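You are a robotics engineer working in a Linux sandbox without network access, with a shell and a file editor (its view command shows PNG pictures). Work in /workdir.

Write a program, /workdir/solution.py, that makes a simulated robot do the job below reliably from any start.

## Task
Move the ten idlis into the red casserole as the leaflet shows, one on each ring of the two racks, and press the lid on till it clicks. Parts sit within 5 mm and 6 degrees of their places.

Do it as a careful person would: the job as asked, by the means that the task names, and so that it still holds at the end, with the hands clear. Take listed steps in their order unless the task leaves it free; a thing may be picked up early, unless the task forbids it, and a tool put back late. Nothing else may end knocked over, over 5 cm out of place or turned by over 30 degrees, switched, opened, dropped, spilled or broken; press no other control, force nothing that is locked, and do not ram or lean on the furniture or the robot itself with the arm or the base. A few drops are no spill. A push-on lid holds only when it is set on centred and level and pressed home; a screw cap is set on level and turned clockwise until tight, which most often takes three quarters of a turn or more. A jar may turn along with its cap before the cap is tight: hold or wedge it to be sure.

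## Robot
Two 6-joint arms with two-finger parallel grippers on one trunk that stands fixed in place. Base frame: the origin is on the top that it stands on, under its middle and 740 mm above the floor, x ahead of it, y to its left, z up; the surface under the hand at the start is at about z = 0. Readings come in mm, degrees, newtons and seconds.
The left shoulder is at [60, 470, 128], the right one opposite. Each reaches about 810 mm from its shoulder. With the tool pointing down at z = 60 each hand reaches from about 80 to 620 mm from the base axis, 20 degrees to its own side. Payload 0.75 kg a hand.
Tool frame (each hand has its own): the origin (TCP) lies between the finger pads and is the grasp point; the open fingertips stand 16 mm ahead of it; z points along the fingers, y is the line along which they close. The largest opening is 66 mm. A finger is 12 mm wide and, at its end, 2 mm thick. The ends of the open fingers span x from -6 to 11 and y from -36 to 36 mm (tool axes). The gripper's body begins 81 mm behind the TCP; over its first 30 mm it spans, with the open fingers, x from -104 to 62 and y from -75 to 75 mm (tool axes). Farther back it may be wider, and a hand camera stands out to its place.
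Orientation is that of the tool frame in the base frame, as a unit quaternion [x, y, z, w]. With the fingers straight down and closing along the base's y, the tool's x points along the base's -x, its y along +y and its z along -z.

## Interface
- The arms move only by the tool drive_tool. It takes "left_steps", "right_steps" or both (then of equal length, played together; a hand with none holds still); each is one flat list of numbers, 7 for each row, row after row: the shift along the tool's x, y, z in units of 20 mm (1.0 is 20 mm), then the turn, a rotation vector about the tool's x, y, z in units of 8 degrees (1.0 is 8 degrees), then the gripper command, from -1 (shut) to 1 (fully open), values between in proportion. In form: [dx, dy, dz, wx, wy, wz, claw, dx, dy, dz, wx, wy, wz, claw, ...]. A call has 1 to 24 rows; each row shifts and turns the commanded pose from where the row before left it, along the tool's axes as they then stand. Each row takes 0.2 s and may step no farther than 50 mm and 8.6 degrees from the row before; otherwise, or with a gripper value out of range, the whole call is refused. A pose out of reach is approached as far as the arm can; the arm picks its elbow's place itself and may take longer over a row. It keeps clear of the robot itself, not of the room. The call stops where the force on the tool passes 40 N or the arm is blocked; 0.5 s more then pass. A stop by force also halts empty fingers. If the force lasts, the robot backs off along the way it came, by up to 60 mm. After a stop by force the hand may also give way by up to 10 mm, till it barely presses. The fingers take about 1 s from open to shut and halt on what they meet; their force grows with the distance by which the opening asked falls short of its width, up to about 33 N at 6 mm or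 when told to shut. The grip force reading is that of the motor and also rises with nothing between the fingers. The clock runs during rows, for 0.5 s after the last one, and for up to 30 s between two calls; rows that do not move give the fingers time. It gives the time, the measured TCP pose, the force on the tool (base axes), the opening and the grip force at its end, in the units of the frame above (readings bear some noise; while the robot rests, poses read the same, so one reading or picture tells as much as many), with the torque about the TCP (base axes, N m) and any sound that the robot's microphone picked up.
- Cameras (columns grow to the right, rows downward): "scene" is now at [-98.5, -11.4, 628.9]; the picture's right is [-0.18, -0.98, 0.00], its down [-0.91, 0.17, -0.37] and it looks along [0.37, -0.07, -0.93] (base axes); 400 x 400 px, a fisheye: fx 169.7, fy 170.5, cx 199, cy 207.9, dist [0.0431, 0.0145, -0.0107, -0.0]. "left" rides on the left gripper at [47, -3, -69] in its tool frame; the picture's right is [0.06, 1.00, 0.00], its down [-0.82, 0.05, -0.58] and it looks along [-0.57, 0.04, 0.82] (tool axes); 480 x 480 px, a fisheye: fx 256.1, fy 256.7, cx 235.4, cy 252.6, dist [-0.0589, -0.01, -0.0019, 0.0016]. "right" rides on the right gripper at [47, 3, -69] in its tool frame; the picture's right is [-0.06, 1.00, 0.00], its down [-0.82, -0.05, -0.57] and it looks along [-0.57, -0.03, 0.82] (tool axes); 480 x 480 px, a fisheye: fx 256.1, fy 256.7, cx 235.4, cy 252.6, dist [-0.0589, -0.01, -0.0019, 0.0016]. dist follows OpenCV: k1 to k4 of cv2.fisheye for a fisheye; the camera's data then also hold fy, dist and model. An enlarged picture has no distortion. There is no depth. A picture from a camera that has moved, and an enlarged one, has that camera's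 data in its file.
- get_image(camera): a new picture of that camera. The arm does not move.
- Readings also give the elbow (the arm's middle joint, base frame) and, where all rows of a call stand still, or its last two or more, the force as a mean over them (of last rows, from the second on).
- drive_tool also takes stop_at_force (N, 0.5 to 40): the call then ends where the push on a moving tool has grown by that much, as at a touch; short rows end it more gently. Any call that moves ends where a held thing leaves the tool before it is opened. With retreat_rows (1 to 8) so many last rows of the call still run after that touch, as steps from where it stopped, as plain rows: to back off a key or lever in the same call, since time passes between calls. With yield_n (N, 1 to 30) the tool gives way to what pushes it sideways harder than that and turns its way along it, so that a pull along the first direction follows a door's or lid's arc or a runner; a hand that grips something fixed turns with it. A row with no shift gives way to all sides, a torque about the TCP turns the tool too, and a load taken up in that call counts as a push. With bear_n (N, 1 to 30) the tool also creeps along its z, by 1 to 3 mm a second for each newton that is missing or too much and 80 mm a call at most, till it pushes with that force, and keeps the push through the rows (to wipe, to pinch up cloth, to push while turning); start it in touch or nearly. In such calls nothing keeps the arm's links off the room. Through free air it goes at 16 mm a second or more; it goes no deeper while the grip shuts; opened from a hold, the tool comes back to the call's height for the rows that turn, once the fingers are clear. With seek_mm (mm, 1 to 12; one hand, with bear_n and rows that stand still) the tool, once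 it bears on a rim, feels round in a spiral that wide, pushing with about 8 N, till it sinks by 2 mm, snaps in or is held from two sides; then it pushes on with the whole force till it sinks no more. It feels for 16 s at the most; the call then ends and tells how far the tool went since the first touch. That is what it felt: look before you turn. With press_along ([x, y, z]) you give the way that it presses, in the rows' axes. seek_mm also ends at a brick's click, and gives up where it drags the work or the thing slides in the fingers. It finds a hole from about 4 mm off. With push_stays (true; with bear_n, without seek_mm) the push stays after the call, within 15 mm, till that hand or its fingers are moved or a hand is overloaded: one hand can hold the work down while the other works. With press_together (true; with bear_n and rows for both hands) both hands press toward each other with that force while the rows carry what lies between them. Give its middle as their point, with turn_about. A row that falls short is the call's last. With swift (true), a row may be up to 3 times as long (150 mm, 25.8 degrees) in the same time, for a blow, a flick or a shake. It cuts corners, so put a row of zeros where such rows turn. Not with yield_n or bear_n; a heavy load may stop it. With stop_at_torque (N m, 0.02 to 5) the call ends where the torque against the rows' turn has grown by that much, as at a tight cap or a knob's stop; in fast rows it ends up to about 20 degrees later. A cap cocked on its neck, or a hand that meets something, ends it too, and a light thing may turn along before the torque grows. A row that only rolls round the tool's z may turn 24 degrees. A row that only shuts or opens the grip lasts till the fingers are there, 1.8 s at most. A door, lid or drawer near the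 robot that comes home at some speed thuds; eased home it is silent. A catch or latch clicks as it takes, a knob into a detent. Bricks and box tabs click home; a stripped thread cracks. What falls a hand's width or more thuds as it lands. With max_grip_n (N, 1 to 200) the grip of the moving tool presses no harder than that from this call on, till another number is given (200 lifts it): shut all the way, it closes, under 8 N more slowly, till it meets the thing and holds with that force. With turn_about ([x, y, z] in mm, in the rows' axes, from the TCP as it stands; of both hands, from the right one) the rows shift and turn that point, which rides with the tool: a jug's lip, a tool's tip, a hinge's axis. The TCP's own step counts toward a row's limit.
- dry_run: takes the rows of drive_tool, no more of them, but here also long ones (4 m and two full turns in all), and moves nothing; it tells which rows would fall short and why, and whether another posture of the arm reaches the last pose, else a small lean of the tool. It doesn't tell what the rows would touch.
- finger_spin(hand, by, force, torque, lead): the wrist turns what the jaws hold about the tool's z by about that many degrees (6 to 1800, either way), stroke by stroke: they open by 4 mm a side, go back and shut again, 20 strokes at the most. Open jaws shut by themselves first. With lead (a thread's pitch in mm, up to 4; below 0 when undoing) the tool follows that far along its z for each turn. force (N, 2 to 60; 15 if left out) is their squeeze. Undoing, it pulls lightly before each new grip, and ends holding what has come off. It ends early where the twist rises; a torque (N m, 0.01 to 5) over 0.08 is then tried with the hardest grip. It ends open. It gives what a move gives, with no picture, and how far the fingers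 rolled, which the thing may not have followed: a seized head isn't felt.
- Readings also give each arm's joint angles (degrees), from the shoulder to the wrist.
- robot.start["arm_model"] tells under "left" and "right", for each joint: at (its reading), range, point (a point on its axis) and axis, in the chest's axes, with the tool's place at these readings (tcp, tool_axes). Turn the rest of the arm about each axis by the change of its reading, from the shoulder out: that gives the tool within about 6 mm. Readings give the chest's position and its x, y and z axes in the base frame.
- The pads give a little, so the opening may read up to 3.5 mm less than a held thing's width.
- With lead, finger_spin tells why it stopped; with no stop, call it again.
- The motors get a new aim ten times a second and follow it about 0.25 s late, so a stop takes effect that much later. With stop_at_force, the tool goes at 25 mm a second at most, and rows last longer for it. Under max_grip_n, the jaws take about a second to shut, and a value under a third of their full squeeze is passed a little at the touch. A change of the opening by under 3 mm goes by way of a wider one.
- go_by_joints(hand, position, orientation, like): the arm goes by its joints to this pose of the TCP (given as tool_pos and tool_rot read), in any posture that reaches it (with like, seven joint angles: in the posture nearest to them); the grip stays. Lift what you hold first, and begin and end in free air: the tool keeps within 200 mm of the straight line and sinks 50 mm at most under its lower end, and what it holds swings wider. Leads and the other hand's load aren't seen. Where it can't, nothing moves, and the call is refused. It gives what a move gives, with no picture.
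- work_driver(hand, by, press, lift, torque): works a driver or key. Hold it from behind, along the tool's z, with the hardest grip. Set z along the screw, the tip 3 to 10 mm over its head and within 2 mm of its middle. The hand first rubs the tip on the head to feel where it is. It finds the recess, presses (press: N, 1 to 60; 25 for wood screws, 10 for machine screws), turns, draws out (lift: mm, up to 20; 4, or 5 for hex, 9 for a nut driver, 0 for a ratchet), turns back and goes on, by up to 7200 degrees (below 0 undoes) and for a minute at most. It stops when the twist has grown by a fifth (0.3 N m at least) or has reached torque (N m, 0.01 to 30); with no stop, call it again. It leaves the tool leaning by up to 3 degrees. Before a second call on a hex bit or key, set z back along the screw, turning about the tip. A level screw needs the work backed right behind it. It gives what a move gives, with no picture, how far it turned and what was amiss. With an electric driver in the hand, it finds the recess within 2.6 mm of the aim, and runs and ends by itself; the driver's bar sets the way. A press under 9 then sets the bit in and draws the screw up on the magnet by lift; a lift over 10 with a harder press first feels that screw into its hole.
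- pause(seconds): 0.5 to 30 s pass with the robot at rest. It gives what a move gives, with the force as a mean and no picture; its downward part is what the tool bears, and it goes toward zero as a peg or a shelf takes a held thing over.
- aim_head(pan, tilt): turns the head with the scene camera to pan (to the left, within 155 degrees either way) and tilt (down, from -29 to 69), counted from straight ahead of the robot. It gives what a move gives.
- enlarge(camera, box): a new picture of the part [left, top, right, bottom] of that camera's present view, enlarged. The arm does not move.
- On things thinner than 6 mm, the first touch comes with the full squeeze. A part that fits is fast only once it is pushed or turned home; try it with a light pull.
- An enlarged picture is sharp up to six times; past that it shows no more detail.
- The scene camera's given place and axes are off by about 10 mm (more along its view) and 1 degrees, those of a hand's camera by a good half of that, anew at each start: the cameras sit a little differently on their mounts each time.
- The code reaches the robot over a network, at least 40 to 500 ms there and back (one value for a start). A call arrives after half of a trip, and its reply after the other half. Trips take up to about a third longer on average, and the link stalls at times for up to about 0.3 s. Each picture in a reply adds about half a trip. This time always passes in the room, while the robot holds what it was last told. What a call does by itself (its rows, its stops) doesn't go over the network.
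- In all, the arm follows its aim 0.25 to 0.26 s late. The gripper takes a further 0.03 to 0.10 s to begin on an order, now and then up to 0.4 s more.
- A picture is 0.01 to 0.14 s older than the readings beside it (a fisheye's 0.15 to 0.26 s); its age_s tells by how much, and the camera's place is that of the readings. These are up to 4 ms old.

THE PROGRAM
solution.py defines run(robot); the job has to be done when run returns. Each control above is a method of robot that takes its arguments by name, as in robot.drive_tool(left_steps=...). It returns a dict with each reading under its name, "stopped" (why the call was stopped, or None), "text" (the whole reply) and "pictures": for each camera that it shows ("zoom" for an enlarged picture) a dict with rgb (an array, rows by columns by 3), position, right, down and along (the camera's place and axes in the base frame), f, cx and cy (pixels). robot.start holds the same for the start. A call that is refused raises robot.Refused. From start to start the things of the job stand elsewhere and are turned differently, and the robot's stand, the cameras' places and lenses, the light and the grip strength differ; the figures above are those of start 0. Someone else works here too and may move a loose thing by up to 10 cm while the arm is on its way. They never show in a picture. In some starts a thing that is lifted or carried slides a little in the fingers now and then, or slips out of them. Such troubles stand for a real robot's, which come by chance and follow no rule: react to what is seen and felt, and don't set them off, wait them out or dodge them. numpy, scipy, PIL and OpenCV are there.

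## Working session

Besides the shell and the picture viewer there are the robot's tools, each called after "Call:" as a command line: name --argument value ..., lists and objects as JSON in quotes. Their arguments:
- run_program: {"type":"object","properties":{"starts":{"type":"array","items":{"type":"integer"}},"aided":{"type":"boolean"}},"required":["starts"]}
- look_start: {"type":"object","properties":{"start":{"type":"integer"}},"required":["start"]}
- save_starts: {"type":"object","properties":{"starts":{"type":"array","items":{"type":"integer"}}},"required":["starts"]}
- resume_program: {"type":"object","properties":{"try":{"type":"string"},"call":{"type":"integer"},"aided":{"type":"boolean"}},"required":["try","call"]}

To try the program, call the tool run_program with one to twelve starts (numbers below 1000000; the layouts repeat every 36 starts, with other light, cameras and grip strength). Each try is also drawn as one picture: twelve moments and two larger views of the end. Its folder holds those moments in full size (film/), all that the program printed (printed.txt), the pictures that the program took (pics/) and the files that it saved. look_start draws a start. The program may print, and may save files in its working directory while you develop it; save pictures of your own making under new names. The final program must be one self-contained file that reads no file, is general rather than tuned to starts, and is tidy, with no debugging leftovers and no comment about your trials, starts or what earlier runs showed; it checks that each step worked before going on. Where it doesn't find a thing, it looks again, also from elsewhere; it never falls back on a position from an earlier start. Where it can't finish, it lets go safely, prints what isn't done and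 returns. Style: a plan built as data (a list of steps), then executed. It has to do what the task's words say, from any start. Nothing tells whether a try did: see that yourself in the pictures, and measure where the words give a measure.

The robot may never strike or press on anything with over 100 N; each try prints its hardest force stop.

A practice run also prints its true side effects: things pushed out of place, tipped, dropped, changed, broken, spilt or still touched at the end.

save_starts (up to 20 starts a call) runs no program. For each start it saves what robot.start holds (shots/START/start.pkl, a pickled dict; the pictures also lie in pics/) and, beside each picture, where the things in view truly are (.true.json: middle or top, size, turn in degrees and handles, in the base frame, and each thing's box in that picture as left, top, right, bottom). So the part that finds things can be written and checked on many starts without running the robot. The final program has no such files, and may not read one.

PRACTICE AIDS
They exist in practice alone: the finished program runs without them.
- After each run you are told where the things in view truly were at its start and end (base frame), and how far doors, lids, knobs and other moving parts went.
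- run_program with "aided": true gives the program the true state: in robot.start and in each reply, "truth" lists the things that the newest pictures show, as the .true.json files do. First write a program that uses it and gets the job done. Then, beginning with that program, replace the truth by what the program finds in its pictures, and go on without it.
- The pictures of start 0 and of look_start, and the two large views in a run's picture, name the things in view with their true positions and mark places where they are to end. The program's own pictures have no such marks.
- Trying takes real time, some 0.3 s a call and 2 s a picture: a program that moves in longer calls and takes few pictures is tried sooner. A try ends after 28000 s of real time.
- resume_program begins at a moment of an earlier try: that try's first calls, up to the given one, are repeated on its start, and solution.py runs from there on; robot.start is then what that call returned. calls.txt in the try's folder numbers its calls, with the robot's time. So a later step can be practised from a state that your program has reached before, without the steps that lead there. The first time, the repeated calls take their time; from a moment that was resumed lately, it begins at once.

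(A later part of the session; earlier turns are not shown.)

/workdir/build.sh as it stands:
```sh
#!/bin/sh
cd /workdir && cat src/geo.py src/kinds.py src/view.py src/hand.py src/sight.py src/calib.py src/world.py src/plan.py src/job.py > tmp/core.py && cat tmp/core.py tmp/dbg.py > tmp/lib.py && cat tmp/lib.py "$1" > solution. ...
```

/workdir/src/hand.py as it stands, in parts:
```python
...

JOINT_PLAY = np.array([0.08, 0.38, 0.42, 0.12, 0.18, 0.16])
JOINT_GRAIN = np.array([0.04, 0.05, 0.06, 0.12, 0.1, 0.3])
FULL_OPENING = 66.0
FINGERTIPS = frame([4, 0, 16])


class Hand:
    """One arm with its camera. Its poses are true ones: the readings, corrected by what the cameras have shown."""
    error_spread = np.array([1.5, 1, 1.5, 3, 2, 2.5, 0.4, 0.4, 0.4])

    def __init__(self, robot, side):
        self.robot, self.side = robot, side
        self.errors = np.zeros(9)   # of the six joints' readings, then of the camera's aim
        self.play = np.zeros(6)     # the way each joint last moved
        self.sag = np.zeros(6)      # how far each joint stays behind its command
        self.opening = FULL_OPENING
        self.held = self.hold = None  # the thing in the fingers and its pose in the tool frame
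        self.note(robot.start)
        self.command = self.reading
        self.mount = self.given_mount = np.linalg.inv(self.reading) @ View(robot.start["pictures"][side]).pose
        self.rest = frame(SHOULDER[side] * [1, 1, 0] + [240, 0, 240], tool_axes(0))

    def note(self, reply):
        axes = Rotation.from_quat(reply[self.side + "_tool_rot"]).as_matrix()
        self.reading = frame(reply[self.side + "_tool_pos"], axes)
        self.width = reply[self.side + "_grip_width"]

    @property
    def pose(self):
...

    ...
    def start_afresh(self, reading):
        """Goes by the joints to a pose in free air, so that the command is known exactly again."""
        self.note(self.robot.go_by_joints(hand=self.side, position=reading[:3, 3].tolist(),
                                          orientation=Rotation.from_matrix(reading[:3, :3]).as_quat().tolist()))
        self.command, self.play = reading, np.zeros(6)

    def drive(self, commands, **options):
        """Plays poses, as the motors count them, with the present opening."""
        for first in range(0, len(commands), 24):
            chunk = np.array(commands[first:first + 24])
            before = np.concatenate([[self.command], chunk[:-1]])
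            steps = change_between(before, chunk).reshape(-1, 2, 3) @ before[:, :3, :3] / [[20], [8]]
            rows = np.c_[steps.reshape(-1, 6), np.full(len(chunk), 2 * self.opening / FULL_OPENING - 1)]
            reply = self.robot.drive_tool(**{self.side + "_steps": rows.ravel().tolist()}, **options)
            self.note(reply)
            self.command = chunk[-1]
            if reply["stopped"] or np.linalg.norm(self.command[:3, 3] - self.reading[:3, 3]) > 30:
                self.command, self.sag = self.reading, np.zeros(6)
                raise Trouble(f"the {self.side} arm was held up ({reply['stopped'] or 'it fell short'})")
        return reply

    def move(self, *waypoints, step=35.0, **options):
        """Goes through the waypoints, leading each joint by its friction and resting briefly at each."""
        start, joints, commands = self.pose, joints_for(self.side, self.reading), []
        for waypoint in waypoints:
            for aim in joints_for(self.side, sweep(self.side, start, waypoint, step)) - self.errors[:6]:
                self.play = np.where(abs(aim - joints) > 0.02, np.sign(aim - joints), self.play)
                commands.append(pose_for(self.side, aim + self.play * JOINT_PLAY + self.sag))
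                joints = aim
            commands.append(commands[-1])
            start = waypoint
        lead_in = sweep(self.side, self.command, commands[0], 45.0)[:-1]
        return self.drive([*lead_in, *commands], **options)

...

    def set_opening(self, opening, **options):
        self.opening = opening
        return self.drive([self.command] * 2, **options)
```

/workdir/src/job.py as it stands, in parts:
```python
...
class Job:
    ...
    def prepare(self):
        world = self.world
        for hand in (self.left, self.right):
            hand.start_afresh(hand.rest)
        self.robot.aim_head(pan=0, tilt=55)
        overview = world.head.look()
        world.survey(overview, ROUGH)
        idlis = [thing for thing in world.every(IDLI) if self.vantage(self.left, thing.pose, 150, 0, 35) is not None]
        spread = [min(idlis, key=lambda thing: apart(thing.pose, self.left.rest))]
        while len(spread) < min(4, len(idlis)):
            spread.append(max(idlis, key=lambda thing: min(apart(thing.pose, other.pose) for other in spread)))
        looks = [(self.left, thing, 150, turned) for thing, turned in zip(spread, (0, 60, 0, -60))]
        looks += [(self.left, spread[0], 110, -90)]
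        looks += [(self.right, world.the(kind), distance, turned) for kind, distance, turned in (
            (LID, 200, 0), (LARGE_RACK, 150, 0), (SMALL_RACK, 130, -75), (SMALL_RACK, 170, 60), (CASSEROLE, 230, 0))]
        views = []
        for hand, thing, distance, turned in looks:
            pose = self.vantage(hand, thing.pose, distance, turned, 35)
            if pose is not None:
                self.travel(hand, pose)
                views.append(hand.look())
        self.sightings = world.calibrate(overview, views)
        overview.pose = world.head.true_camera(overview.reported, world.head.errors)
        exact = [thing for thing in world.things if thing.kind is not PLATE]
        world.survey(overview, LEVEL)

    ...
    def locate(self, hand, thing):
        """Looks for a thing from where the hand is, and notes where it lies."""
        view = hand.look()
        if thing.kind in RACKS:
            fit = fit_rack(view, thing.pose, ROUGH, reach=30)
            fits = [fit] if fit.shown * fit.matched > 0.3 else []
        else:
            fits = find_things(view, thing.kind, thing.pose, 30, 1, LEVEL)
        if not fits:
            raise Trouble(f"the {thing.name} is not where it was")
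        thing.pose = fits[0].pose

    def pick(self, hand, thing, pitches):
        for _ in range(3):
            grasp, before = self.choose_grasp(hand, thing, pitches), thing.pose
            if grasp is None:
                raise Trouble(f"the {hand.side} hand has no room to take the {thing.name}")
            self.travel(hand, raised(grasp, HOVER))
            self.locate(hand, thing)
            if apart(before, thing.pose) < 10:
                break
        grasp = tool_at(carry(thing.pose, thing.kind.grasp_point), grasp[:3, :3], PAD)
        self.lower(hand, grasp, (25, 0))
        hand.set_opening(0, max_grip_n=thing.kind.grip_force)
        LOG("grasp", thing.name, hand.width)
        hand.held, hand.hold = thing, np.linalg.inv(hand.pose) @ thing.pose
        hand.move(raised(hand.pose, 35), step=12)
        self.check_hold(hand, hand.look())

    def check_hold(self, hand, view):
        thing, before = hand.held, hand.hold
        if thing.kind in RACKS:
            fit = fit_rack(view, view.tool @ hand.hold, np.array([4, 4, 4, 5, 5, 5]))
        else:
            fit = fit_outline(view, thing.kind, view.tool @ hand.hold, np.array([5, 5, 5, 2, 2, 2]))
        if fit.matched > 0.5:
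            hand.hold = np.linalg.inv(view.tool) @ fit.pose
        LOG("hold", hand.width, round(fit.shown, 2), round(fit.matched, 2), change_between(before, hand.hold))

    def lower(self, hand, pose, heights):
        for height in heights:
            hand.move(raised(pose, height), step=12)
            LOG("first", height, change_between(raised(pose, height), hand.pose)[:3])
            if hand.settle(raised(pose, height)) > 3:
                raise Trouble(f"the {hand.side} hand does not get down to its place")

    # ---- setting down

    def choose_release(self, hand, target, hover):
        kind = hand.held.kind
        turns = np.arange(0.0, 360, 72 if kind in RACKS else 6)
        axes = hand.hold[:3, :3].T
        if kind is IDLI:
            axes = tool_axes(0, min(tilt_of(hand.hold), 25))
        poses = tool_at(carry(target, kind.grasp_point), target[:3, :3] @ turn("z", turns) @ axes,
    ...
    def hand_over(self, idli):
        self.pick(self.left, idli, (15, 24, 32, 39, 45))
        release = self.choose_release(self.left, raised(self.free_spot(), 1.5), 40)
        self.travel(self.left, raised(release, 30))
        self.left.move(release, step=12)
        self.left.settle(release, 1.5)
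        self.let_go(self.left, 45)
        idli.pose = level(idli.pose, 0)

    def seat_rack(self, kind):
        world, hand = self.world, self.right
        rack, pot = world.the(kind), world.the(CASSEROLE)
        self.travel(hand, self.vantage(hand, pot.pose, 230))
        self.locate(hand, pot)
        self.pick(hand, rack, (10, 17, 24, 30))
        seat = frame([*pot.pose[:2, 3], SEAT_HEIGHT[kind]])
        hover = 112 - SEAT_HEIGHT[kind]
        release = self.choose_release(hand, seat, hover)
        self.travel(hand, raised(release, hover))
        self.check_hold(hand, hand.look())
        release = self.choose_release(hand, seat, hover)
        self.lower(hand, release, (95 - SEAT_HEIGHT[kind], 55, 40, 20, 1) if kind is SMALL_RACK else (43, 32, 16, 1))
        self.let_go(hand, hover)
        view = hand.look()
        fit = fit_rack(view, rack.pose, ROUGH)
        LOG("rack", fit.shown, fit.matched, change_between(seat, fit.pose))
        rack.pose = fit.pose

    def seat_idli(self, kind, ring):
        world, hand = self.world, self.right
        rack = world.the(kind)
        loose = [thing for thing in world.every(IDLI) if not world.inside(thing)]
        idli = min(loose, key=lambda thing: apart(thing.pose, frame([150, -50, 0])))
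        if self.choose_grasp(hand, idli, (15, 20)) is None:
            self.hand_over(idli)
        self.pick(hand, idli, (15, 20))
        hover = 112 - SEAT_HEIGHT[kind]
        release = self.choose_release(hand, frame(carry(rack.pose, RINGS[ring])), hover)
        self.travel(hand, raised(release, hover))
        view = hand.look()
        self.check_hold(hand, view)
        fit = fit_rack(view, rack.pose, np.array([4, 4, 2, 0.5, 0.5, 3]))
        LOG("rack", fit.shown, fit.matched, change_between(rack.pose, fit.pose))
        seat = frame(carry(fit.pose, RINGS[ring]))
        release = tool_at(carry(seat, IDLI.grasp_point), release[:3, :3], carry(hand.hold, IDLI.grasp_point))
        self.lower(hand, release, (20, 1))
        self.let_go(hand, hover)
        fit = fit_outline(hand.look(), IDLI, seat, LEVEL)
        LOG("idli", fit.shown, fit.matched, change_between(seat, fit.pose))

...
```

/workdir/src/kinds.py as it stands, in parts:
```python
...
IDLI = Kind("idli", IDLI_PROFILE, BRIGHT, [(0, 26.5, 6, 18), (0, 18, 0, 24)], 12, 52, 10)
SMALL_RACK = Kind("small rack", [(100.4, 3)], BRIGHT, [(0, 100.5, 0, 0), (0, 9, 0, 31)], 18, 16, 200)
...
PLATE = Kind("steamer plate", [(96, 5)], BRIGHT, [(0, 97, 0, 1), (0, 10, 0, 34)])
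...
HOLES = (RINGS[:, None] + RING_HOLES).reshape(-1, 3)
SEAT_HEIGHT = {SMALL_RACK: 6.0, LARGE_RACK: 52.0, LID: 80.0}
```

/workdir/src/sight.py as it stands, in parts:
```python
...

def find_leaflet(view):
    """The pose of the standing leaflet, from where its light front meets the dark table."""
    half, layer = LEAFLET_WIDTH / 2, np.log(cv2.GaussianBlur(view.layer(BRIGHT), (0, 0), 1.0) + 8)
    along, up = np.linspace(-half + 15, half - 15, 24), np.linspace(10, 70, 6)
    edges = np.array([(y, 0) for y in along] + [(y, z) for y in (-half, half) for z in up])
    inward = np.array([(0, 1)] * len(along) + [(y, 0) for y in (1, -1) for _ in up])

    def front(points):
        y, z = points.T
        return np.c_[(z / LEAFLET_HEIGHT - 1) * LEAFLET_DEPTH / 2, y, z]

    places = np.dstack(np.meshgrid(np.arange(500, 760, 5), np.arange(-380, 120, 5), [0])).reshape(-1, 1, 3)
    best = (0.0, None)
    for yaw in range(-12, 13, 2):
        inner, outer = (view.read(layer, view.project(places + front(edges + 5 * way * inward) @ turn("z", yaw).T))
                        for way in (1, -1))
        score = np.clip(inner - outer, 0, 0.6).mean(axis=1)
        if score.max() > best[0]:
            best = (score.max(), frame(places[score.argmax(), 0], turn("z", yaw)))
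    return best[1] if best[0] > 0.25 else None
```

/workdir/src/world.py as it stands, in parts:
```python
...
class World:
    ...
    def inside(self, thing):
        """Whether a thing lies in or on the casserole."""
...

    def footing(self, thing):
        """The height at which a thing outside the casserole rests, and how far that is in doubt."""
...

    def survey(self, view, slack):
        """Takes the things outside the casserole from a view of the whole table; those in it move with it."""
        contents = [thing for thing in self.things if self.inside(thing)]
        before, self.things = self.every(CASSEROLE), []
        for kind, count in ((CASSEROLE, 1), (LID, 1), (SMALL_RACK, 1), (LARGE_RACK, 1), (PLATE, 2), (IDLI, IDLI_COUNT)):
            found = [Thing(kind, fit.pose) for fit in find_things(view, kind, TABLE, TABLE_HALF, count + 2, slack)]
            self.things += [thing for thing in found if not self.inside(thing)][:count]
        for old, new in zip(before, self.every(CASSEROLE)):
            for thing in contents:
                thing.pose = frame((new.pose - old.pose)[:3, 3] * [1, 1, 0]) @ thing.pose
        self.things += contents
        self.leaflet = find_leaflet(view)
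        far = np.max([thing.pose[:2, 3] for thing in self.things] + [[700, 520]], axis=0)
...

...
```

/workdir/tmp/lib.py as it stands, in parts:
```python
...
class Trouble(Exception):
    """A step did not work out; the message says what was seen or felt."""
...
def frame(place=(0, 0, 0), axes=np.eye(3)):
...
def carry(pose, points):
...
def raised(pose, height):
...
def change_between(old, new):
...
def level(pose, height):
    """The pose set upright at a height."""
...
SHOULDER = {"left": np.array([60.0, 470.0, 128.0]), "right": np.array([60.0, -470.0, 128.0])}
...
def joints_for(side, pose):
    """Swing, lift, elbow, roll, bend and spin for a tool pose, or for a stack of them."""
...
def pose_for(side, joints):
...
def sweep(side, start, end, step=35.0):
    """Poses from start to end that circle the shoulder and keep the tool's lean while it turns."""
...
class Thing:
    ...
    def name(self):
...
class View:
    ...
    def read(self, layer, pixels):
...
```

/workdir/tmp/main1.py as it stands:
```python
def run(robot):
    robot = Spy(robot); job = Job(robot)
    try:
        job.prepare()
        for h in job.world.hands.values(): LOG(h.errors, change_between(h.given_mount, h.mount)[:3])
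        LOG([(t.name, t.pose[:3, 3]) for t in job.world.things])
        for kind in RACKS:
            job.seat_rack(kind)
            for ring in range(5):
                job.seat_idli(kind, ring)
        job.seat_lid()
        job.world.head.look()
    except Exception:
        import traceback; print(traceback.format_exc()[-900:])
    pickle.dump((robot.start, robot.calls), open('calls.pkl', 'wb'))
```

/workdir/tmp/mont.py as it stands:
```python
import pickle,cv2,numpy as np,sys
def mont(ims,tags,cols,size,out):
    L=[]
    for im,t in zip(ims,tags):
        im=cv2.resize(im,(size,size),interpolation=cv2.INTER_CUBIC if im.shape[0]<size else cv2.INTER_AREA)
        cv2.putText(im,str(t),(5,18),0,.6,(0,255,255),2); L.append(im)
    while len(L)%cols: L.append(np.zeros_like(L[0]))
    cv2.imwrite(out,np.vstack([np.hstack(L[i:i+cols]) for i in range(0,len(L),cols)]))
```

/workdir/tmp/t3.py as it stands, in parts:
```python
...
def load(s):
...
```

```bash
cd /workdir && python - <<'EOF'
import re
p='src/hand.py'; s=open(p).read()
s=s.replace('''JOINT_PLAY = np.array([0.08, 0.38, 0.42, 0.12, 0.18, 0.16])
JOINT_GRAIN = np.array([0.04, 0.05, 0.06, 0.12, 0.1, 0.3])
FULL_OPENING = 66.0
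FINGERTIPS = frame([4, 0, 16])

''','''JOINT_GRAIN = np.array([0.04, 0.05, 0.06, 0.12, 0.1, 0.3])
FULL_OPENING = 66.0
FINGERTIPS = frame([4, 0, 16])


class Lag:
    """How far each joint stays behind its command: a sag, and a friction that opposes the way it last moved."""

    def __init__(self):
        self.mean = np.array([[0, -0.4, -0.3, 0, 0, 0], [0.15, 0.55, 0.45, 0.12, 0.22, 0.16]]).T
        self.doubt = np.tile(np.diag([0.3, 0.15])**2, (6, 1, 1))

    def ahead(self, ways):
        return self.mean[:, 0] + ways * self.mean[:, 1]

    def learn(self, ways, lags, travel):
        """Takes in the lags found after a move of so many mm; a way of 0 marks a joint that tells nothing."""
        self.doubt += np.diag([0.02, 0.006])**2 * min(travel + 5, 400)
        mix = np.c_[abs(ways), ways]
        spread = np.einsum("jab,jb->ja", self.doubt, mix)
        gain = spread / ((spread * mix).sum(axis=1, keepdims=True) + 0.04**2)
        self.mean += gain * (lags - self.ahead(ways))[:, None]
        self.mean = self.mean.clip([-2, 0.03], [2, 1.2])
        self.doubt -= gain[:, :, None] * spread[:, None]

''')
s=s.replace('''        self.play = np.zeros(6)     # the way each joint last moved
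        self.sag = np.zeros(6)      # how far each joint stays behind its command
''','''        self.ways = np.zeros(6)     # the way each joint last moved
        self.lag = Lag()
''')
s=s.replace("self.command, self.play = reading, np.zeros(6)","self.command, self.ways = reading, np.zeros(6)")
s=s.replace("self.command, self.sag = self.reading, np.zeros(6)","self.command = self.reading")
a=s.index("    def move(self"); b=s.index("    def set_opening")
s=s[:a]+'''    def move(self, *waypoints, step=35.0, learn=True, **options):
        """Goes through the waypoints, leading each joint by its lag and resting briefly at each."""
        first, joints, commands, run = self.pose, joints_for(self.side, self.reading), [], np.zeros(6)
        for start, end in zip((first, *waypoints), waypoints):
            for aim in joints_for(self.side, sweep(self.side, start, end, step)) - self.errors[:6]:
                ways = np.where(abs(aim - joints) > JOINT_GRAIN, np.sign(aim - joints), self.ways)
                run = np.where(ways == self.ways, run, 0) + ways * (aim - joints)
                joints, self.ways = aim, ways
                commands.append(pose_for(self.side, aim + self.lag.ahead(ways)))
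            commands.append(commands[-1])
        reply = self.drive([*sweep(self.side, self.command, commands[0], 45.0)[:-1], *commands], **options)
        if learn:
            lags = joints_for(self.side, self.command) - joints_for(self.side, self.reading)
            LAGS.append((self.side, joints_for(self.side, self.reading), self.ways, run, lags, self.lag.ahead(self.ways), self.held and self.held.name, np.linalg.norm((self.pose - first)[:3, 3])))
            self.lag.learn(self.ways * (run > JOINT_GRAIN), lags, np.linalg.norm((self.pose - first)[:3, 3]))
        return reply

    def settle(self, target, aside=1.0, above=2.0, tries=4):
        """Goes to the target and trims the command until the tool rests there; tells whether it does."""
        for _ in range(tries):
            self.move(target, step=12)
            miss = (self.pose - target)[:3, 3]
            LOG("   settle", self.side, target[2, 3], miss)
            if np.hypot(*miss[:2]) < aside and abs(miss[2]) < above:
                return True
        return np.hypot(*miss[:2]) < aside + 1.5 and abs(miss[2]) < above + 2

'''+s[b:]
open(p,'w').write(s)

p='src/kinds.py'; s=open(p).read()
s=s.replace("SMALL_RACK: 6.0","SMALL_RACK: 10.0")
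open(p,'w').write(s)

p='src/sight.py'; s=open(p).read()
s=s.replace('''def find_leaflet(view):''','''def stood(view, kind, pose, height):
    """A pose slid along the camera's line of sight until the thing stands upright at a height."""
    sight = carry(pose, [0, 0, kind.profile[0][1]]) - view.eye
    return level(frame(sight * (height - pose[2, 3]) / sight[2]) @ pose, height)


def find_leaflet(view):''')
open(p,'w').write(s)

p='src/world.py'; s=open(p).read()
s=s.replace('''            self.things += [thing for thing in found if not self.inside(thing)][:count]
''','''            for thing in found:
                thing.pose = stood(view, kind, thing.pose, self.footing(thing)[0])
            self.things += [thing for thing in found if not self.inside(thing)][:count]
''')
open(p,'w').write(s)

p='src/job.py'; s=open(p).read()
s=s.replace('''        exact = [thing for thing in world.things if thing.kind is not PLATE]
''','')
a=s.index("    def lower(self"); b=s.index("    # ---- setting down")
s=s[:a]+'''    def lower(self, hand, pose, heights, aside=1.0):
        for height in heights:
            last = height == heights[-1]
            if not hand.settle(raised(pose, height), aside, 1.5 if last else 3.0, 2 if last else 4):
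                raise Trouble(f"the {hand.side} hand does not get down to its place")

'''+s[b:]
s=s.replace("self.lower(hand, grasp, (25, 0))","self.lower(hand, grasp, (25, 0), 1.5)")
s=s.replace('''        self.left.move(release, step=12)
        self.left.settle(release, 1.5)
''','''        self.lower(self.left, release, (12, 1), 6)
''')
s=s.replace('''        thing.pose = fits[0].pose
''','''        thing.pose = fits[0].pose
        LOG("locate", thing.name, round(fits[0].shown, 2), round(fits[0].matched, 2), OFF(self.robot, thing.kind, thing.pose))
''')
s=s.replace('''round(fit.matched, 2), change_between(before, hand.hold))''','''round(fit.matched, 2), change_between(before, hand.hold), OFF(self.robot, thing.kind, view.tool @ hand.hold))''')
s=s.replace('''change_between(seat, fit.pose))
        rack.pose''','''change_between(seat, fit.pose), OFF(self.robot, kind, fit.pose))
        rack.pose''')
s=s.replace('''change_between(rack.pose, fit.pose))''','''change_between(rack.pose, fit.pose), OFF(self.robot, kind, fit.pose))''')
s=s.replace('''LOG("idli", fit.shown, fit.matched, change_between(seat, fit.pose))''','''LOG("idli", fit.shown, fit.matched, change_between(seat, fit.pose), OFF(self.robot, IDLI, fit.pose))
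        idli.pose = level(idli.pose, seat[2, 3])''')
s=s.replace("(95 - SEAT_HEIGHT[kind], 55, 40, 20, 1) if kind is SMALL_RACK else (43, 32, 16, 1))","(85, 50, 35, 12, 4) if kind is SMALL_RACK else (45, 30, 12, 4))")
s=s.replace("self.lower(hand, release, (20, 1))","self.lower(hand, release, (25, 8, 1.5))")
open(p,'w').write(s)
EOF
cat > tmp/dbg.py <<'EOF'


import pickle, time
np.set_printoptions(suppress=True, linewidth=200, precision=1)
_lines = []; LAGS = []; _spy = []
def LOG(*a):
    _lines.append((f'{len(_spy[0].calls):3d} ' if _spy else '') + ' '.join(f'{x:.2f}' if isinstance(x, float) else str(x) for x in a)); open('log.txt', 'w').write('\n'.join(_lines) + '\n')
_HALF = {'idli': 12, 'small rack': 15.5, 'large rack': 15.5, 'lid': 27, 'casserole': 45, 'steamer plate': 17}
def truths(robot):
    t = getattr(robot, 'truth', None) or []
    if isinstance(t, dict): t = [x for v in t.values() for x in v]
    return t
def OFF(robot, kind, pose):
    c = carry(pose, [0, 0, _HALF[kind.name]])
    d = [c - np.array(t['middle']) for t in truths(robot) if kind.name in t['name'] and 'middle' in t]
    return 'off ' + str(min(d, key=np.linalg.norm)) if d else ''
class Spy:
    def __init__(self, robot): self._r = robot; self.start = robot.start; self.Refused = robot.Refused; self.calls = []; self.truth = robot.start.get('truth'); _spy.append(self)
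    def __getattr__(self, name):
        def call(**k):
            r = getattr(self._r, name)(**k); self.calls.append((name, k, r))
            if r.get('truth'): self.truth = r['truth']
            odd = [(x, r[x]) for x in r if not x.startswith(('left_', 'right_', 'chest', 'head', 'time', 'text', 'truth', 'pictures', 'stopped', 'taken')) and 'allow a turn' not in x and 'times;' not in x]
            if odd or r.get('stopped'): LOG('ODD', name, r.get('stopped'), odd)
            return r
        return call
EOF
python - <<'EOF'
import pickle
s,c=pickle.load(open('/workdir/runs/012_start0/calls.pkl','rb'))
t=c[67][2].get('truth'); print(type(t)); print(t if not isinstance(t,dict) else {k:v[:3] for k,v in t.items()})
print(c[66][2]['text'])
print([k for k in c[66][2]])
EOF
```

```text
<class 'list'>
[{'name': 'red casserole', 'centre': [307.0, -171.0, 45.0], 'size': [244.0, 244.0, 90.0], 'yaw': -87.0, 'tilt': 0, 'foot_top_z': [0.0, 90.0]}, {'name': 'small rack', 'centre': [304.0, -171.0, 26.0], 'size': [202.0, 201.0, 31.0], 'yaw': -89.0, 'tilt': 0, 'foot_top_z': [10.0, 41.0]}, {'name': 'small idli', 'centre': [664.0, 161.0, 12.0], 'size': [53.0, 53.0, 24.0], 'yaw': 39.0, 'tilt': 0, 'foot_top_z': [0.0, 24.0]}, {'name': 'small idli', 'centre': [334.0, 162.0, 17.0], 'size': [53.0, 53.0, 24.0], 'yaw': -23.0, 'tilt': 0, 'foot_top_z': [5.0, 29.0]}, {'name': 'small idli', 'centre': [155.0, 151.0, 12.0], 'size': [53.0, 53.0, 24.0], 'yaw': -45.0, 'tilt': 0, 'foot_top_z': [0.0, 24.0]}, {'name': 'small idli', 'centre': [266.0, 69.0, 17.0], 'size': [53.0, 53.0, 24.0], 'yaw': 111.0, 'tilt': 0, 'foot_top_z': [5.0, 29.0]}, {'name': 'small idli', 'centre': [185.0, 260.0, 12.0], 'size': [53.0, 53.0, 24.0], 'yaw': -139.0, 'tilt': 0, 'foot_top_z': [0.0, 24.0]}, {'name': 'large rack', 'centre':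 [601.0, -535.0, 16.0], 'size': [220.0, 219.0, 31.0], 'yaw': -152.0, 'tilt': 0, 'foot_top_z': [0.0, 31.0]}, {'name': 'small idli', 'centre': [504.0, 33.0, 12.0], 'size': [53.0, 53.0, 24.0], 'yaw': 48.0, 'tilt': 0, 'foot_top_z': [0.0, 24.0]}, {'name': 'small idli', 'centre': [644.0, 328.0, 12.0], 'size': [53.0, 53.0, 24.0], 'yaw': 89.0, 'tilt': 0, 'foot_top_z': [0.0, 24.0]}, {'name': 'small idli', 'centre': [461.0, 414.0, 12.0], 'size': [53.0, 53.0, 24.0], 'yaw': 58.0, 'tilt': 0, 'foot_top_z': [0.0, 24.0]}, {'name': 'small idli', 'centre': [456.0, 199.0, 17.0], 'size': [53.0, 53.0, 24.0], 'yaw': 86.0, 'tilt': 0, 'foot_top_z': [5.0, 29.0]}, {'name': 'small idli', 'centre': [506.0, -90.0, 12.0], 'size': [53.0, 53.0, 24.0], 'yaw': 90.0, 'tilt': 0, 'foot_top_z': [0.0, 24.0]}, {'name': 'red lid', 'centre': [254.0, -700.0, 27.0], 'size': [244.0, 244.0, 54.0], 'yaw': 95.0, 'tilt': 0, 'foot_top_z': [0.0, 54.0]}, {'name': 'muslin-lined steamer plate', 'centre': [315.0, 105.0, 17.0], 'size': [194.0, 194.0, 34.0], 'yaw': -90.0, 'tilt': 0, 'foot_top_z': [0.0, 34.0]}, {'name': 'leaflet', 'centre': [667.0, -157.0, 133.0], 'size': [420.0, 193.0, 265.0], 'yaw': -91.0, 'tilt': 0, 'foot_top_z': [0.0, 265.0]}]
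time: 116.0
left_tool_pos: [299.7, 471.7, 240.3]
left_tool_rot: [-0.004, 1.0, 0.001, -0.002]
left_contact_force: [-0.6, -0.4, -0.3]
left_torque: [-0.01, 0.0, 0.01]
left_grip_width: 66.3
left_gripper_force: 0.0
left_joint angles: [-0.3, -22.4, 0.0, 110.1, -0.1, 92.5, 0.0]
left_elbow: [3.8, 469.7, 425.3]
right_tool_pos: [307.9, -186.9, 121.4]
right_tool_rot: [-0.105, 0.993, -0.014, 0.059]
right_contact_force: [0.6, 1.0, -4.2]
right_torque: [0.13, -0.1, 0.04]
right_grip_width: 65.8
right_gripper_force: 0.0
right_joint angles: [51.9, 4.3, 0.0, 105.8, -6.4, 66.5, 42.2]
right_elbow: [110.2, -403.9, 424.7]
right joints allow a turn about the tool's z of: [130.0, -210.0]
chest position: [0.0, -0.1, 128.1]
chest axes: [[1.0, 0.0, 0.0], [0.0, 1.0, 0.0], [0.0, 0.0, 1.0]]
head pan, tilt: [0.1, 55.1]
['stopped', 'text', 'time', 'left_tool_pos', 'left_tool_rot', 'left_contact_force', 'left_torque', 'left_grip_width', 'left_gripper_force', 'left_joint angles', 'left_elbow', 'right_tool_pos', 'right_tool_rot', 'right_contact_force', 'right_torque', 'right_grip_width', 'right_gripper_force', 'right_joint angles', 'right_elbow', "right joints allow a turn about the tool's z of", 'chest position', 'chest axes', 'head pan, tilt', 'truth', 'pictures']
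```

```bash
cd /workdir && sed -i "s/np.array(t\['middle'\])/np.array(t['centre'])/; s/ and 'middle' in t\]/]/" tmp/dbg.py && python - <<'EOF'
p='/workdir/tmp/main1.py'; s=open(p).read()
s=s.replace("LOG([(t.name, t.pose[:3, 3]) for t in job.world.things])","LOG([(t.name[:5], OFF(robot, t.kind, t.pose)[4:]) for t in job.world.things])")
s=s.replace("    pickle.dump((robot.start","    pickle.dump(LAGS, open('lags.pkl', 'wb'))\n    pickle.dump((robot.start")
open(p,'w').write(s)
EOF
./build.sh tmp/main1.py && python -c "import solution"
```

```text
(no output)
```

Call:
run_program --starts '[0]' --aided true

```text
start 0: the program ran to its end; ended at 129 s after 71 calls; force stops 0; side effects: none; picture: runs/013_start0/film.png
truly, at the start (base frame, mm): red casserole middle [307.0, -172.0, 45.0], turned -87.0 degrees; small rack middle [321.0, -433.0, 16.0], turned -96.0 degrees; small idli middle [664.0, 161.0, 12.0], turned 39.0 degrees; small idli middle [334.0, 162.0, 17.0], turned -23.0 degrees; small idli middle [155.0, 151.0, 12.0], turned -45.0 degrees; small idli middle [266.0, 69.0, 17.0], turned 111.0 degrees; small idli middle [185.0, 260.0, 12.0], turned -139.0 degrees; large rack middle [601.0, -535.0, 16.0], turned -152.0 degrees; small idli middle [504.0, 33.0, 12.0], turned 48.0 degrees; small idli middle [644.0, 328.0, 12.0], turned 89.0 degrees; small idli middle [461.0, 414.0, 12.0], turned 58.0 degrees; small idli middle [456.0, 199.0, 17.0], turned 86.0 degrees; small idli middle [506.0, -90.0, 12.0], turned 90.0 degrees; red lid middle [254.0, -700.0, 27.0], turned 95.0 degrees; muslin-lined steamer plate middle [315.0, 105.0, 17.0], turned -90.0 degrees; muslin-lined steamer plate middle [505.0, 235.0, 17.0],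 turned -90.0 degrees
truly, at the end (base frame, mm): red casserole middle [307.0, -172.0, 45.0], turned -87.0 degrees; small rack middle [305.0, -173.0, 26.0], turned -90.0 degrees; small idli middle [664.0, 161.0, 12.0], turned 39.0 degrees; small idli middle [334.0, 163.0, 17.0], turned -23.0 degrees; small idli middle [155.0, 151.0, 12.0], turned -45.0 degrees; small idli middle [369.0, -173.0, 27.0], turned 45.0 degrees; small idli middle [185.0, 260.0, 12.0], turned -139.0 degrees; large rack middle [601.0, -535.0, 16.0], turned -152.0 degrees; small idli middle [504.0, 33.0, 12.0], turned 48.0 degrees; small idli middle [644.0, 328.0, 12.0], turned 89.0 degrees; small idli middle [461.0, 414.0, 12.0], turned 58.0 degrees; small idli middle [456.0, 199.0, 17.0], turned 86.0 degrees; small idli middle [506.0, -90.0, 12.0], turned 90.0 degrees; red lid middle [254.0, -700.0, 27.0], turned 95.0 degrees; muslin-lined steamer plate middle [315.0, 105.0, 17.0], turned -90.0 degrees; muslin-lined steamer plate middle [505.0, 235.0, 17.0], turned -90.0 degrees
on.py", line 1075, in seat_idli
    self.pick(hand, idli, (15, 20))
    ~~~~~~~~~^^^^^^^^^^^^^^^^^^^^^^
  File "solution.py", line 988, in pick
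    self.lower(hand, grasp, (25, 0), 1.5)
    ~~~~~~~~~~^^^^^^^^^^^^^^^^^^^^^^^^^^^
  File "solution.py", line 1008, in lower
    if not hand.settle(raised(pose, height), aside, 1.5 if last else 3.0, 2 if last else 4):
           ~~~~~~~~~~~^^^^^^^^^^^^^^^^^^^^^^^^^^^^^^^^^^^^^^^^^^^^^^^^^^^^^^^^^^^^^^^^^^^^^
  File "solution.py", line 550, in settle
    self.move(target, step=12)
    ~~~~~~~~~^^^^^^^^^^^^^^^^^
  File "solution.py", line 540, in move
    reply = self.drive([*sweep(self.side, self.command, commands[0], 45.0)[:-1], *commands], **options)
  File "solution.py", line 527, in drive
    raise Trouble(f"the {self.side} arm was held up ({reply['stopped'] or 'it fell short'})")
<run_path>.Trouble: the right arm was held up (it fell short)
```

```bash
cd /workdir && cat runs/013_start0/log.txt; python - <<'EOF'
import pickle
s,c=pickle.load(open('/workdir/runs/013_start0/calls.pkl','rb'))
print(c[-1][2]['text'][:1500]); import numpy as np; print(np.reshape(c[-1][1]['right_steps'],(-1,7)).round(2))
EOF
```

```text
 28 [ 0.8  0.1 -0.  -3.6 -0.9  0.5 -0.1 -0.2 -0.1] [  5.3   0.9 -10.3]
 28 [ 0.1  0.  -0.1 -0.9 -0.1 -1.1 -0.2  0.  -0.1] [ 8.  -2.  -2.7]
 28 [('casse', '[-2.6 -0.1  0. ]'), ('lid', '[-1.8 -0.1  0. ]'), ('small', '[ 1.  -1.5 -0.5]'), ('large', '[-0.7 -2.2 -0.5]'), ('steam', '[193.9 127.8   0. ]'), ('steam', '[ 4.1 -1.6  0. ]'), ('idli', '[-0.7 -3.8  0. ]'), ('idli', '[-0. -5.  0.]'), ('idli', '[ 2.3 -3.9  0. ]'), ('idli', '[ 0.6 -2.2  0. ]'), ('idli', '[-0.4 -1.9  0. ]'), ('idli', '[ 3.3 -1.8  0. ]'), ('idli', '[ 2.6 -1.1  0. ]'), ('idli', '[ 1.4 -1.9  0. ]'), ('idli', '[ 1.2 -3.1  0. ]'), ('idli', '[ 1.7 -1.4  0. ]')]
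 30 locate casserole 1.00 1.00 off [-0.1 -1.3 -3.1]
 32 locate small rack 0.98 1.00 off [ 1.2 -0.9  1.6]
 33    settle right 53.70 [-0.4  0.6  0.9]
 34    settle right 28.70 [0.6 0.8 0.8]
 35 grasp small rack 14.80
 37 hold 14.80 0.63 1.00 [-0.9  1.1  0.8  0.  -0.3  0.3] off [ 1.4 -0.9  2.3]
 39 hold 14.80 0.63 1.00 [ 0.  0.  0. -0.  0.  0.] off [ 1.  -1.4  3.3]
 40    settle right 121.43 [-0.7  1.  -0.9]
 41    settle right 121.43 [-0.5  0.4 -2.2]
 42    settle right 86.43 [ 0.8 -0.1  0.8]
 43    settle right 71.43 [1.5 0.2 0.7]
 44    settle right 71.43 [-0.6  0.7 -0.6]
 45    settle right 48.43 [ 1.  -0.1 -1.9]
 46    settle right 40.43 [-0.8  0.   0.8]
 49 rack 1.00 1.00 [-1.2 -0.9  3.5  0.1  0.5 -0.3] off [ 0.9 -1.3  3. ]
 51 locate idli 1.00 0.94 off [ 1.2 -1.3  4.5]
 52    settle right 55.30 [ 0.8 -0.4  0.1]
 53    settle right 30.30 [1.  0.8 2.3]
 54    settle right 30.30 [1.  1.1 2.2]
 55 grasp idli 50.70
 57 hold 50.80 0.71 0.92 [ 0.3  7.  -0.4 -5.1 -1.3  1.3] off [ 1.7 -2.   4.2]
 59 hold 50.80 0.71 0.76 [ 0.1  0.8 -1.6 -2.6 -1.3  0.7] off [-0.5 -1.7  4. ]
 59 rack 0.71 1.00 [-0.6 -0.  -0.3  0.1  0.1 -0.1] off [ 0.2 -1.4  2.6]
 60    settle right 61.40 [-0.4  0.8 -3.4]
 61    settle right 61.40 [-0.6  0.5 -1.5]
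 62    settle right 44.40 [0.2 0.7 0.5]
 63    settle right 37.90 [ 0.7 -0.2  1.5]
 64    settle right 37.90 [1.1 0.  1.3]
 67 idli 1.00 0.96 [ 1.1  0.8  2.8  0.  -0.   0. ] off [ 0.2 -0.9  3.3]
 69 locate idli 1.00 0.90 off [ 1.4 -1.9  7. ]
 70    settle right 52.77 [  1.3  -3.1 -11.1]
time: 128.9
left_tool_pos: [298.4, 470.2, 244.2]
left_tool_rot: [0.001, 1.0, 0.004, 0.009]
left_contact_force: [0.2, 0.7, 0.6]
left_torque: [0.01, 0.01, -0.04]
left_grip_width: 66.3
left_gripper_force: 0.1
left_joint angles: [0.4, -23.4, 0.0, 110.1, -0.5, 92.3, 0.2]
left_elbow: [-2.0, 471.2, 422.8]
right_tool_pos: [156.2, 147.6, 45.9]
right_tool_rot: [-0.636, 0.762, 0.085, 0.088]
right_contact_force: [0.7, 5.7, -3.4]
right_torque: [-0.02, 0.02, -0.02]
right_grip_width: 65.8
right_gripper_force: 0.1
right_joint angles: [80.9, 53.7, 0.0, 39.7, 0.8, 72.6, 1.0]
right_elbow: [102.7, -195.6, 255.8]
right joints allow a turn about the tool's z of: [170.0, -170.0]
chest position: [0.0, -0.1, 128.1]
chest axes: [[1.0, 0.0, 0.0], [0.0, 1.0, 0.0], [0.0, 0.0, 1.0]]
head pan, tilt: [-0.1, 55.1]
[[-0.21  0.14 -0.34 -0.01 -0.09 -0.03  1.  ]
 [ 0.    0.    0.    0.    0.    0.    1.  ]]
```

```bash
cd /workdir/tmp && cat > an9.py <<'EOF'
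from lib import *
import sys
np.set_printoptions(precision=2)
L=pickle.load(open(f'../runs/{sys.argv[1]}/lags.pkl','rb'))
for side,q,ways,run,lags,ahead,held,trav in L:
    p=pose_for(side,q); D=np.hypot(*(p[:2,3]-SHOULDER[side][:2]))
    print(side[0],f'{D:4.0f} {trav:4.0f}',q[[1,2]].round(),' '.join(f"{'+' if w>0 else '-'}{'*' if r<.4 else ' '}{l:5.2f}({a:5.2f})" for w,r,l,a in zip(ways,run,lags,ahead)),(held or '')[:5])
EOF
python an9.py 013_start0
```

```text
l  434  223 [16. 85.] - -0.25(-0.15) + -0.33( 0.15) - -0.95(-0.75) -* 0.03( 0.00) -  0.12(-0.22) -*-0.16( 0.00) 
l  659  453 [43. 48.] -  0.15(-0.25) + -0.45(-0.33) - -0.97(-0.95) +  0.06( 0.12) - -0.44( 0.12) - -0.02(-0.16) 
l  374  331 [  4. 100.] - -0.17( 0.14) - -1.39(-1.39) + -0.21(-0.01) -  0.05(-0.17) +  0.49(-0.01) + -0.01( 0.26) 
l  634  483 [49. 36.] + -0.13( 0.15) + -0.61(-0.45) - -0.20(-1.05) - -0.50( 0.04) + -0.32( 0.49) +  0.39(-0.00) 
l  404  245 [12. 98.] - -0.35(-0.27) - -1.24(-1.47) + -0.41( 0.25) +  0.15(-0.30) - -0.08(-0.91) + -0.24( 0.38) 
l  241  228 [-23. 110.] +  0.39(-0.16) - -0.82(-1.24) + -0.16(-0.41) + -0.32( 0.15) +  0.22(-0.02) - -0.14(-0.32) 
r  336  279 [ -4. 101.] -  0.05(-0.15) + -0.00( 0.15) - -1.31(-0.75) -* 0.05( 0.00) -  0.39(-0.22) -* 0.30( 0.00) 
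r  544  392 [33. 56.] + -0.03( 0.30) + -0.10( 0.00) - -1.27(-1.31) -*-0.09( 0.00) +  0.35( 0.66) -* 0.01( 0.00) 
r  263  286 [-15. 125.] +  0.47(-0.03) - -0.74(-1.14) +  0.11(-0.23) +  0.09( 0.12) - -0.35( 0.23) +  0.36( 0.16) 
r  272   70 [-16. 118.] +  0.11( 0.46) - -0.64(-0.75) - -1.09(-1.15) +* 0.09( 0.09) +  0.54( 0.08) - -0.37(-0.01) 
r  402  264 [ 9. 79.] +  0.33( 0.13) + -0.18( 0.13) - -0.99(-1.09) +*-0.05( 0.09) +  0.17( 0.53) +  0.55( 0.31) 
r  415   13 [11. 76.] +* 0.37( 0.33) + -0.27(-0.18) - -1.03(-0.99) +  0.05( 0.09) +  0.18( 0.17) +  0.42( 0.55) 
r  267  319 [-16. 137.] -  0.20( 0.21) - -1.33(-0.85) +  0.12( 0.18) +*-0.14( 0.05) - -0.16(-0.52) +* 0.43( 0.44) 
r  266   30 [-13. 140.] +* 0.34( 0.36) + -0.17(-0.52) + -0.05( 0.12) +*-0.20( 0.05) - -0.08(-0.17) +* 0.35( 0.44) 
r  267   25 [ -8. 142.] +* 0.29( 0.34) + -0.08(-0.18) +  0.05(-0.03) +*-0.17( 0.05) - -0.12(-0.09) +* 0.38( 0.44) 
r  268   36 [-13. 139.] +*-0.05( 0.34) - -1.31(-1.21) - -0.80(-1.12) +* 0.13( 0.05) +  0.10( 0.43) +*-0.22( 0.44) small
r  384  268 [  3. 105.] + -0.07( 0.34) + -0.08(-0.13) + -0.38( 0.09) - -0.17(-0.18) - -0.19(-0.16) +  0.06( 0.44) small
r  387   16 [  4. 107.] - -0.24(-0.15) + -0.40(-0.08) + -0.11(-0.38) -*-0.35(-0.17) - -0.46(-0.19) +* 0.11( 0.06) small
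r  387    1 [  4. 107.] -*-0.34(-0.24) -*-1.74(-1.49) +*-0.27(-0.15) -*-0.30(-0.33) -*-0.22(-0.42) +* 0.10( 0.06) small
r  387   32 [  6. 111.] -*-0.19(-0.31) + -0.19(-0.37) + -0.33(-0.23) - -0.33(-0.31) - -0.01(-0.28) +  0.23( 0.06) small
r  387   15 [  8. 112.] +* 0.04(-0.03) + -0.26(-0.20) + -0.10(-0.32) -*-0.11(-0.33) - -0.12(-0.04) +  0.26( 0.23) small
r  387    3 [  8. 112.] +*-0.09( 0.03) -*-1.74(-1.66) +*-0.14(-0.13) +* 0.06( 0.08) -*-0.03(-0.10) +*-0.02( 0.26) small
r  387   24 [ 10. 114.] -*-0.20(-0.24) + -0.61(-0.27) + -0.09(-0.14) -  0.10(-0.14) -  0.07(-0.10) + -0.21( 0.26) small
r  386    6 [ 11. 115.] +*-0.22(-0.04) + -0.48(-0.58) + -0.06(-0.09) -* 0.27( 0.08) - -0.20( 0.06) +*-0.66(-0.17) small
r  386  104 [  2. 105.] +*-0.02(-0.20) - -1.32(-1.88) - -1.13(-0.89) + -0.12( 0.19) +  0.43( 0.13) -  0.04(-0.81) 
r  576  251 [38. 62.] + -0.15(-0.20) + -0.18(-0.11) + -0.55(-0.15) +  0.01(-0.10) -  0.00(-0.04) - -0.07(-0.01) 
r  577   27 [39. 65.] +*-0.03(-0.15) + -0.16(-0.18) + -0.54(-0.54) +*-0.12( 0.01) - -0.04( 0.00) -* 0.17(-0.07) 
r  578   23 [41. 67.] +* 0.05(-0.04) + -0.10(-0.16) + -0.24(-0.54) +*-0.07( 0.01) - -0.18(-0.04) -* 0.00(-0.07) 
r  579    0 [41. 67.] +* 0.07( 0.04) +* 0.02(-0.11) +*-0.13(-0.27) +* 0.07( 0.01) -*-0.02(-0.17) -* 0.05(-0.07) 
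r  577   25 [39. 64.] +* 0.02( 0.06) - -2.28(-1.25) - -1.01(-1.07) +* 0.07( 0.01) +  0.22( 0.40) -*-0.01(-0.07) idli
r  428  284 [ 8. 97.] - -0.01(-0.04) - -1.44(-2.25) + -0.40(-0.16) - -0.35(-0.07) +* 0.34( 0.22) +  0.34( 0.00) idli
r  429   87 [ 15. 105.] -*-0.16(-0.01) + -0.24( 0.47) +  0.01(-0.39) - -0.34(-0.35) - -0.39( 0.00) +  0.22( 0.34) idli
r  429    2 [ 15. 105.] -*-0.13(-0.01) - -1.72(-1.71) + -0.36(-0.00) -*-0.19(-0.34) -* 0.21(-0.38) +* 0.17( 0.22) idli
r  430   15 [ 16. 106.] -*-0.20(-0.13) + -0.29(-0.23) + -0.08(-0.27) - -0.29(-0.34) - -0.08( 0.06) +  0.31( 0.22) idli
r  429    6 [ 17. 107.] -*-0.08(-0.19) + -0.13(-0.28) +  0.01(-0.10) -*-0.39(-0.29) - -0.21(-0.06) +  0.57( 0.30) idli
r  430    0 [ 17. 107.] +* 0.15(-0.00) +* 0.01(-0.17) +*-0.02(-0.02) -*-0.48(-0.37) -* 0.02(-0.18) +* 0.68( 0.51) idli
r  429  101 [ 9. 97.] +* 0.08( 0.15) - -1.35(-1.56) - -1.29(-0.88) + -0.07(-0.18) +  0.47( 0.41) - -0.11( 0.27) 
r  630  400 [56. 30.] + -0.08( 0.15) + -1.47( 0.10) -  1.18(-1.29) + -0.08(-0.07) + -0.88( 0.47) - -0.09(-0.11) 
r  625   36 [54. 40.] -*-0.13(-0.29) - -2.97(-2.54) +  0.75( 1.87) +*-0.05(-0.08) - -0.59(-1.12) -* 0.10(-0.09) 
```

```bash
cd /workdir && python - <<'EOF'
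import pickle, numpy as np
s,c=pickle.load(open('/workdir/runs/013_start0/calls.pkl','rb'))
for i in list(range(33,37))+list(range(45,49))+list(range(52,57))+list(range(63,67)):
    n,k,r=c[i-1]
    print(i,n,r.get('time'),r.get('right_tool_pos'),r.get('right_joint angles'),r.get('right_contact_force'),r.get('right_grip_width'),r.get('right_gripper_force'),{a:b for a,b in k.items() if 'steps' not in a})
EOF
python tmp/pics.py 013_start0 49,51,57,59,67,69 3 480
```

```text
33 drive_tool 73.4 [323.2, -431.6, 54.3] [7.8, -12.6, 0.0, 140.1, 1.1, 42.4, 1.3] [0.5, -0.7, 2.6] 66.0 0.0 {}
34 drive_tool 74.8 [324.2, -431.7, 29.2] [7.8, -8.2, 0.0, 142.0, 1.1, 36.4, 1.3] [0.5, -0.3, 2.2] 66.0 0.1 {}
35 drive_tool 76.8 [323.9, -431.3, 27.6] [7.9, -7.9, 0.0, 142.1, 1.0, 36.1, 1.6] [1.4, 1.2, 6.6] 14.8 32.9 {'max_grip_n': 200}
36 drive_tool 78.2 [324.5, -429.2, 63.5] [8.2, -13.3, 0.0, 138.6, 1.1, 45.0, 2.0] [0.6, -0.2, -5.0] 14.8 33.0 {}
45 drive_tool 90.2 [308.0, -173.0, 46.0] [53.2, 10.4, 0.0, 113.9, -8.0, 48.5, 45.9] [-0.1, 0.4, 1.1] 14.8 33.1 {}
46 drive_tool 91.2 [306.3, -172.9, 40.7] [53.4, 10.8, 0.0, 114.6, -8.1, 47.3, 46.2] [0.5, 0.7, 1.5] 14.8 33.4 {}
47 drive_tool 92.9 [306.1, -172.0, 40.0] [53.4, 10.9, 0.0, 114.7, -7.8, 47.0, 45.9] [-0.3, 1.4, 2.0] 65.9 0.0 {}
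48 drive_tool 95.0 [305.6, -171.9, 144.4] [53.3, 1.8, 0.0, 104.6, -5.8, 65.4, 42.0] [0.2, -0.2, -3.1] 65.9 0.1 {}
52 drive_tool 100.2 [267.0, 68.7, 55.1] [68.7, 39.1, 0.0, 65.4, 0.9, 60.7, 1.0] [0.1, 0.2, 2.2] 65.9 0.1 {}
53 drive_tool 101.6 [267.3, 69.9, 32.3] [68.7, 40.7, 0.0, 67.0, 0.9, 57.3, 1.1] [0.1, -0.6, 9.5] 65.9 0.1 {}
54 drive_tool 102.7 [267.3, 70.2, 32.2] [68.8, 40.7, 0.0, 67.2, 0.9, 56.9, 0.9] [0.6, -0.1, 10.9] 65.8 0.1 {}
55 drive_tool 104.7 [261.3, 72.7, 31.9] [69.4, 40.6, 0.0, 67.3, 1.0, 56.7, 1.4] [0.2, 3.2, 8.1] 50.7 7.4 {'max_grip_n': 10}
56 drive_tool 106.1 [260.4, 71.4, 56.7] [69.4, 39.5, 0.0, 64.2, 0.9, 62.0, 1.4] [0.4, 0.0, -3.6] 50.8 7.7 {}
63 drive_tool 116.4 [372.0, -175.2, 38.7] [48.2, 16.9, 0.0, 106.6, -14.0, 47.6, 58.6] [-0.7, -0.6, 6.7] 50.8 7.8 {}
64 drive_tool 117.4 [372.4, -175.0, 38.5] [48.2, 16.9, 0.0, 106.6, -14.2, 47.4, 58.7] [-1.2, -1.2, 7.5] 51.1 8.2 {}
65 drive_tool 119.9 [373.0, -174.5, 39.0] [48.2, 16.9, 0.0, 106.7, -14.4, 47.2, 59.0] [-0.7, 0.3, 0.4] 65.8 0.0 {}
66 drive_tool 121.9 [371.4, -175.1, 140.2] [48.3, 8.7, 0.0, 97.1, -11.7, 64.5, 54.2] [0.5, 1.4, -2.9] 65.8 0.0 {}
```

View /workdir/tmp/a.png

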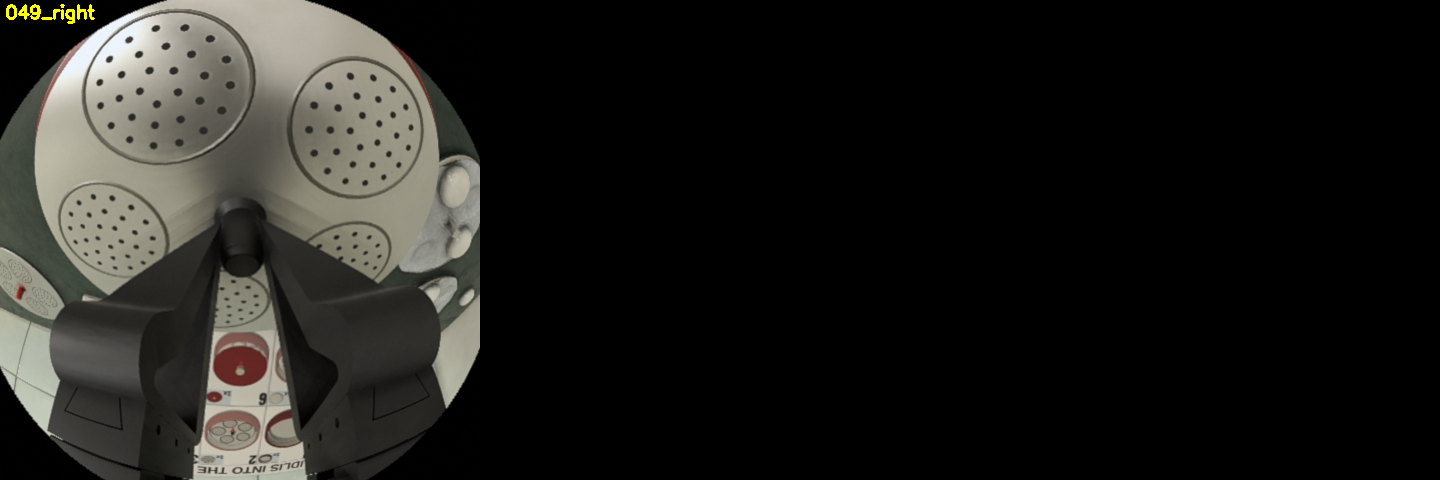

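```bash
cd /workdir && cat tmp/mont.py; cat > tmp/pics.py <<'EOF'
import sys,pickle; sys.path.insert(0,'/workdir/tmp')
from mont import *
run=sys.argv[1]; s,c=pickle.load(open(f'/workdir/runs/{run}/calls.pkl','rb'))
P=[(i,k,p) for i,(n,_,r) in enumerate(c,1) for k,p in (r.get('pictures') or {}).items()]
sel=sys.argv[2]
if ':' in sel:
    a,b=[int(x) if x else None for x in sel.split(':')]; P=P[a:b]
elif '-' in sel:
    a,b=[int(x) for x in sel.split('-')]; P=[p for p in P if a<=p[0]<=b]
else: P=[p for p in P if p[0] in [int(x) for x in sel.split(',')]]
cols=int(sys.argv[3]) if len(sys.argv)>3 else 4; size=int(sys.argv[4]) if len(sys.argv)>4 else 360
mont([np.ascontiguousarray(np.uint8(p['rgb'])[...,::-1]) for _,_,p in P],[f'{i} {k}' for i,k,_ in P],min(cols,len(P)),size,'/workdir/tmp/a.png')
EOF
python tmp/pics.py 013_start0 49,51,57,59,67,69 3 480
```

```text
import pickle,cv2,numpy as np,sys
def mont(ims,tags,cols,size,out):
    L=[]
    for im,t in zip(ims,tags):
        im=cv2.resize(im,(size,size),interpolation=cv2.INTER_CUBIC if im.shape[0]<size else cv2.INTER_AREA)
        cv2.putText(im,str(t),(5,18),0,.6,(0,255,255),2); L.append(im)
    while len(L)%cols: L.append(np.zeros_like(L[0]))
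    cv2.imwrite(out,np.vstack([np.hstack(L[i:i+cols]) for i in range(0,len(L),cols)]))
```

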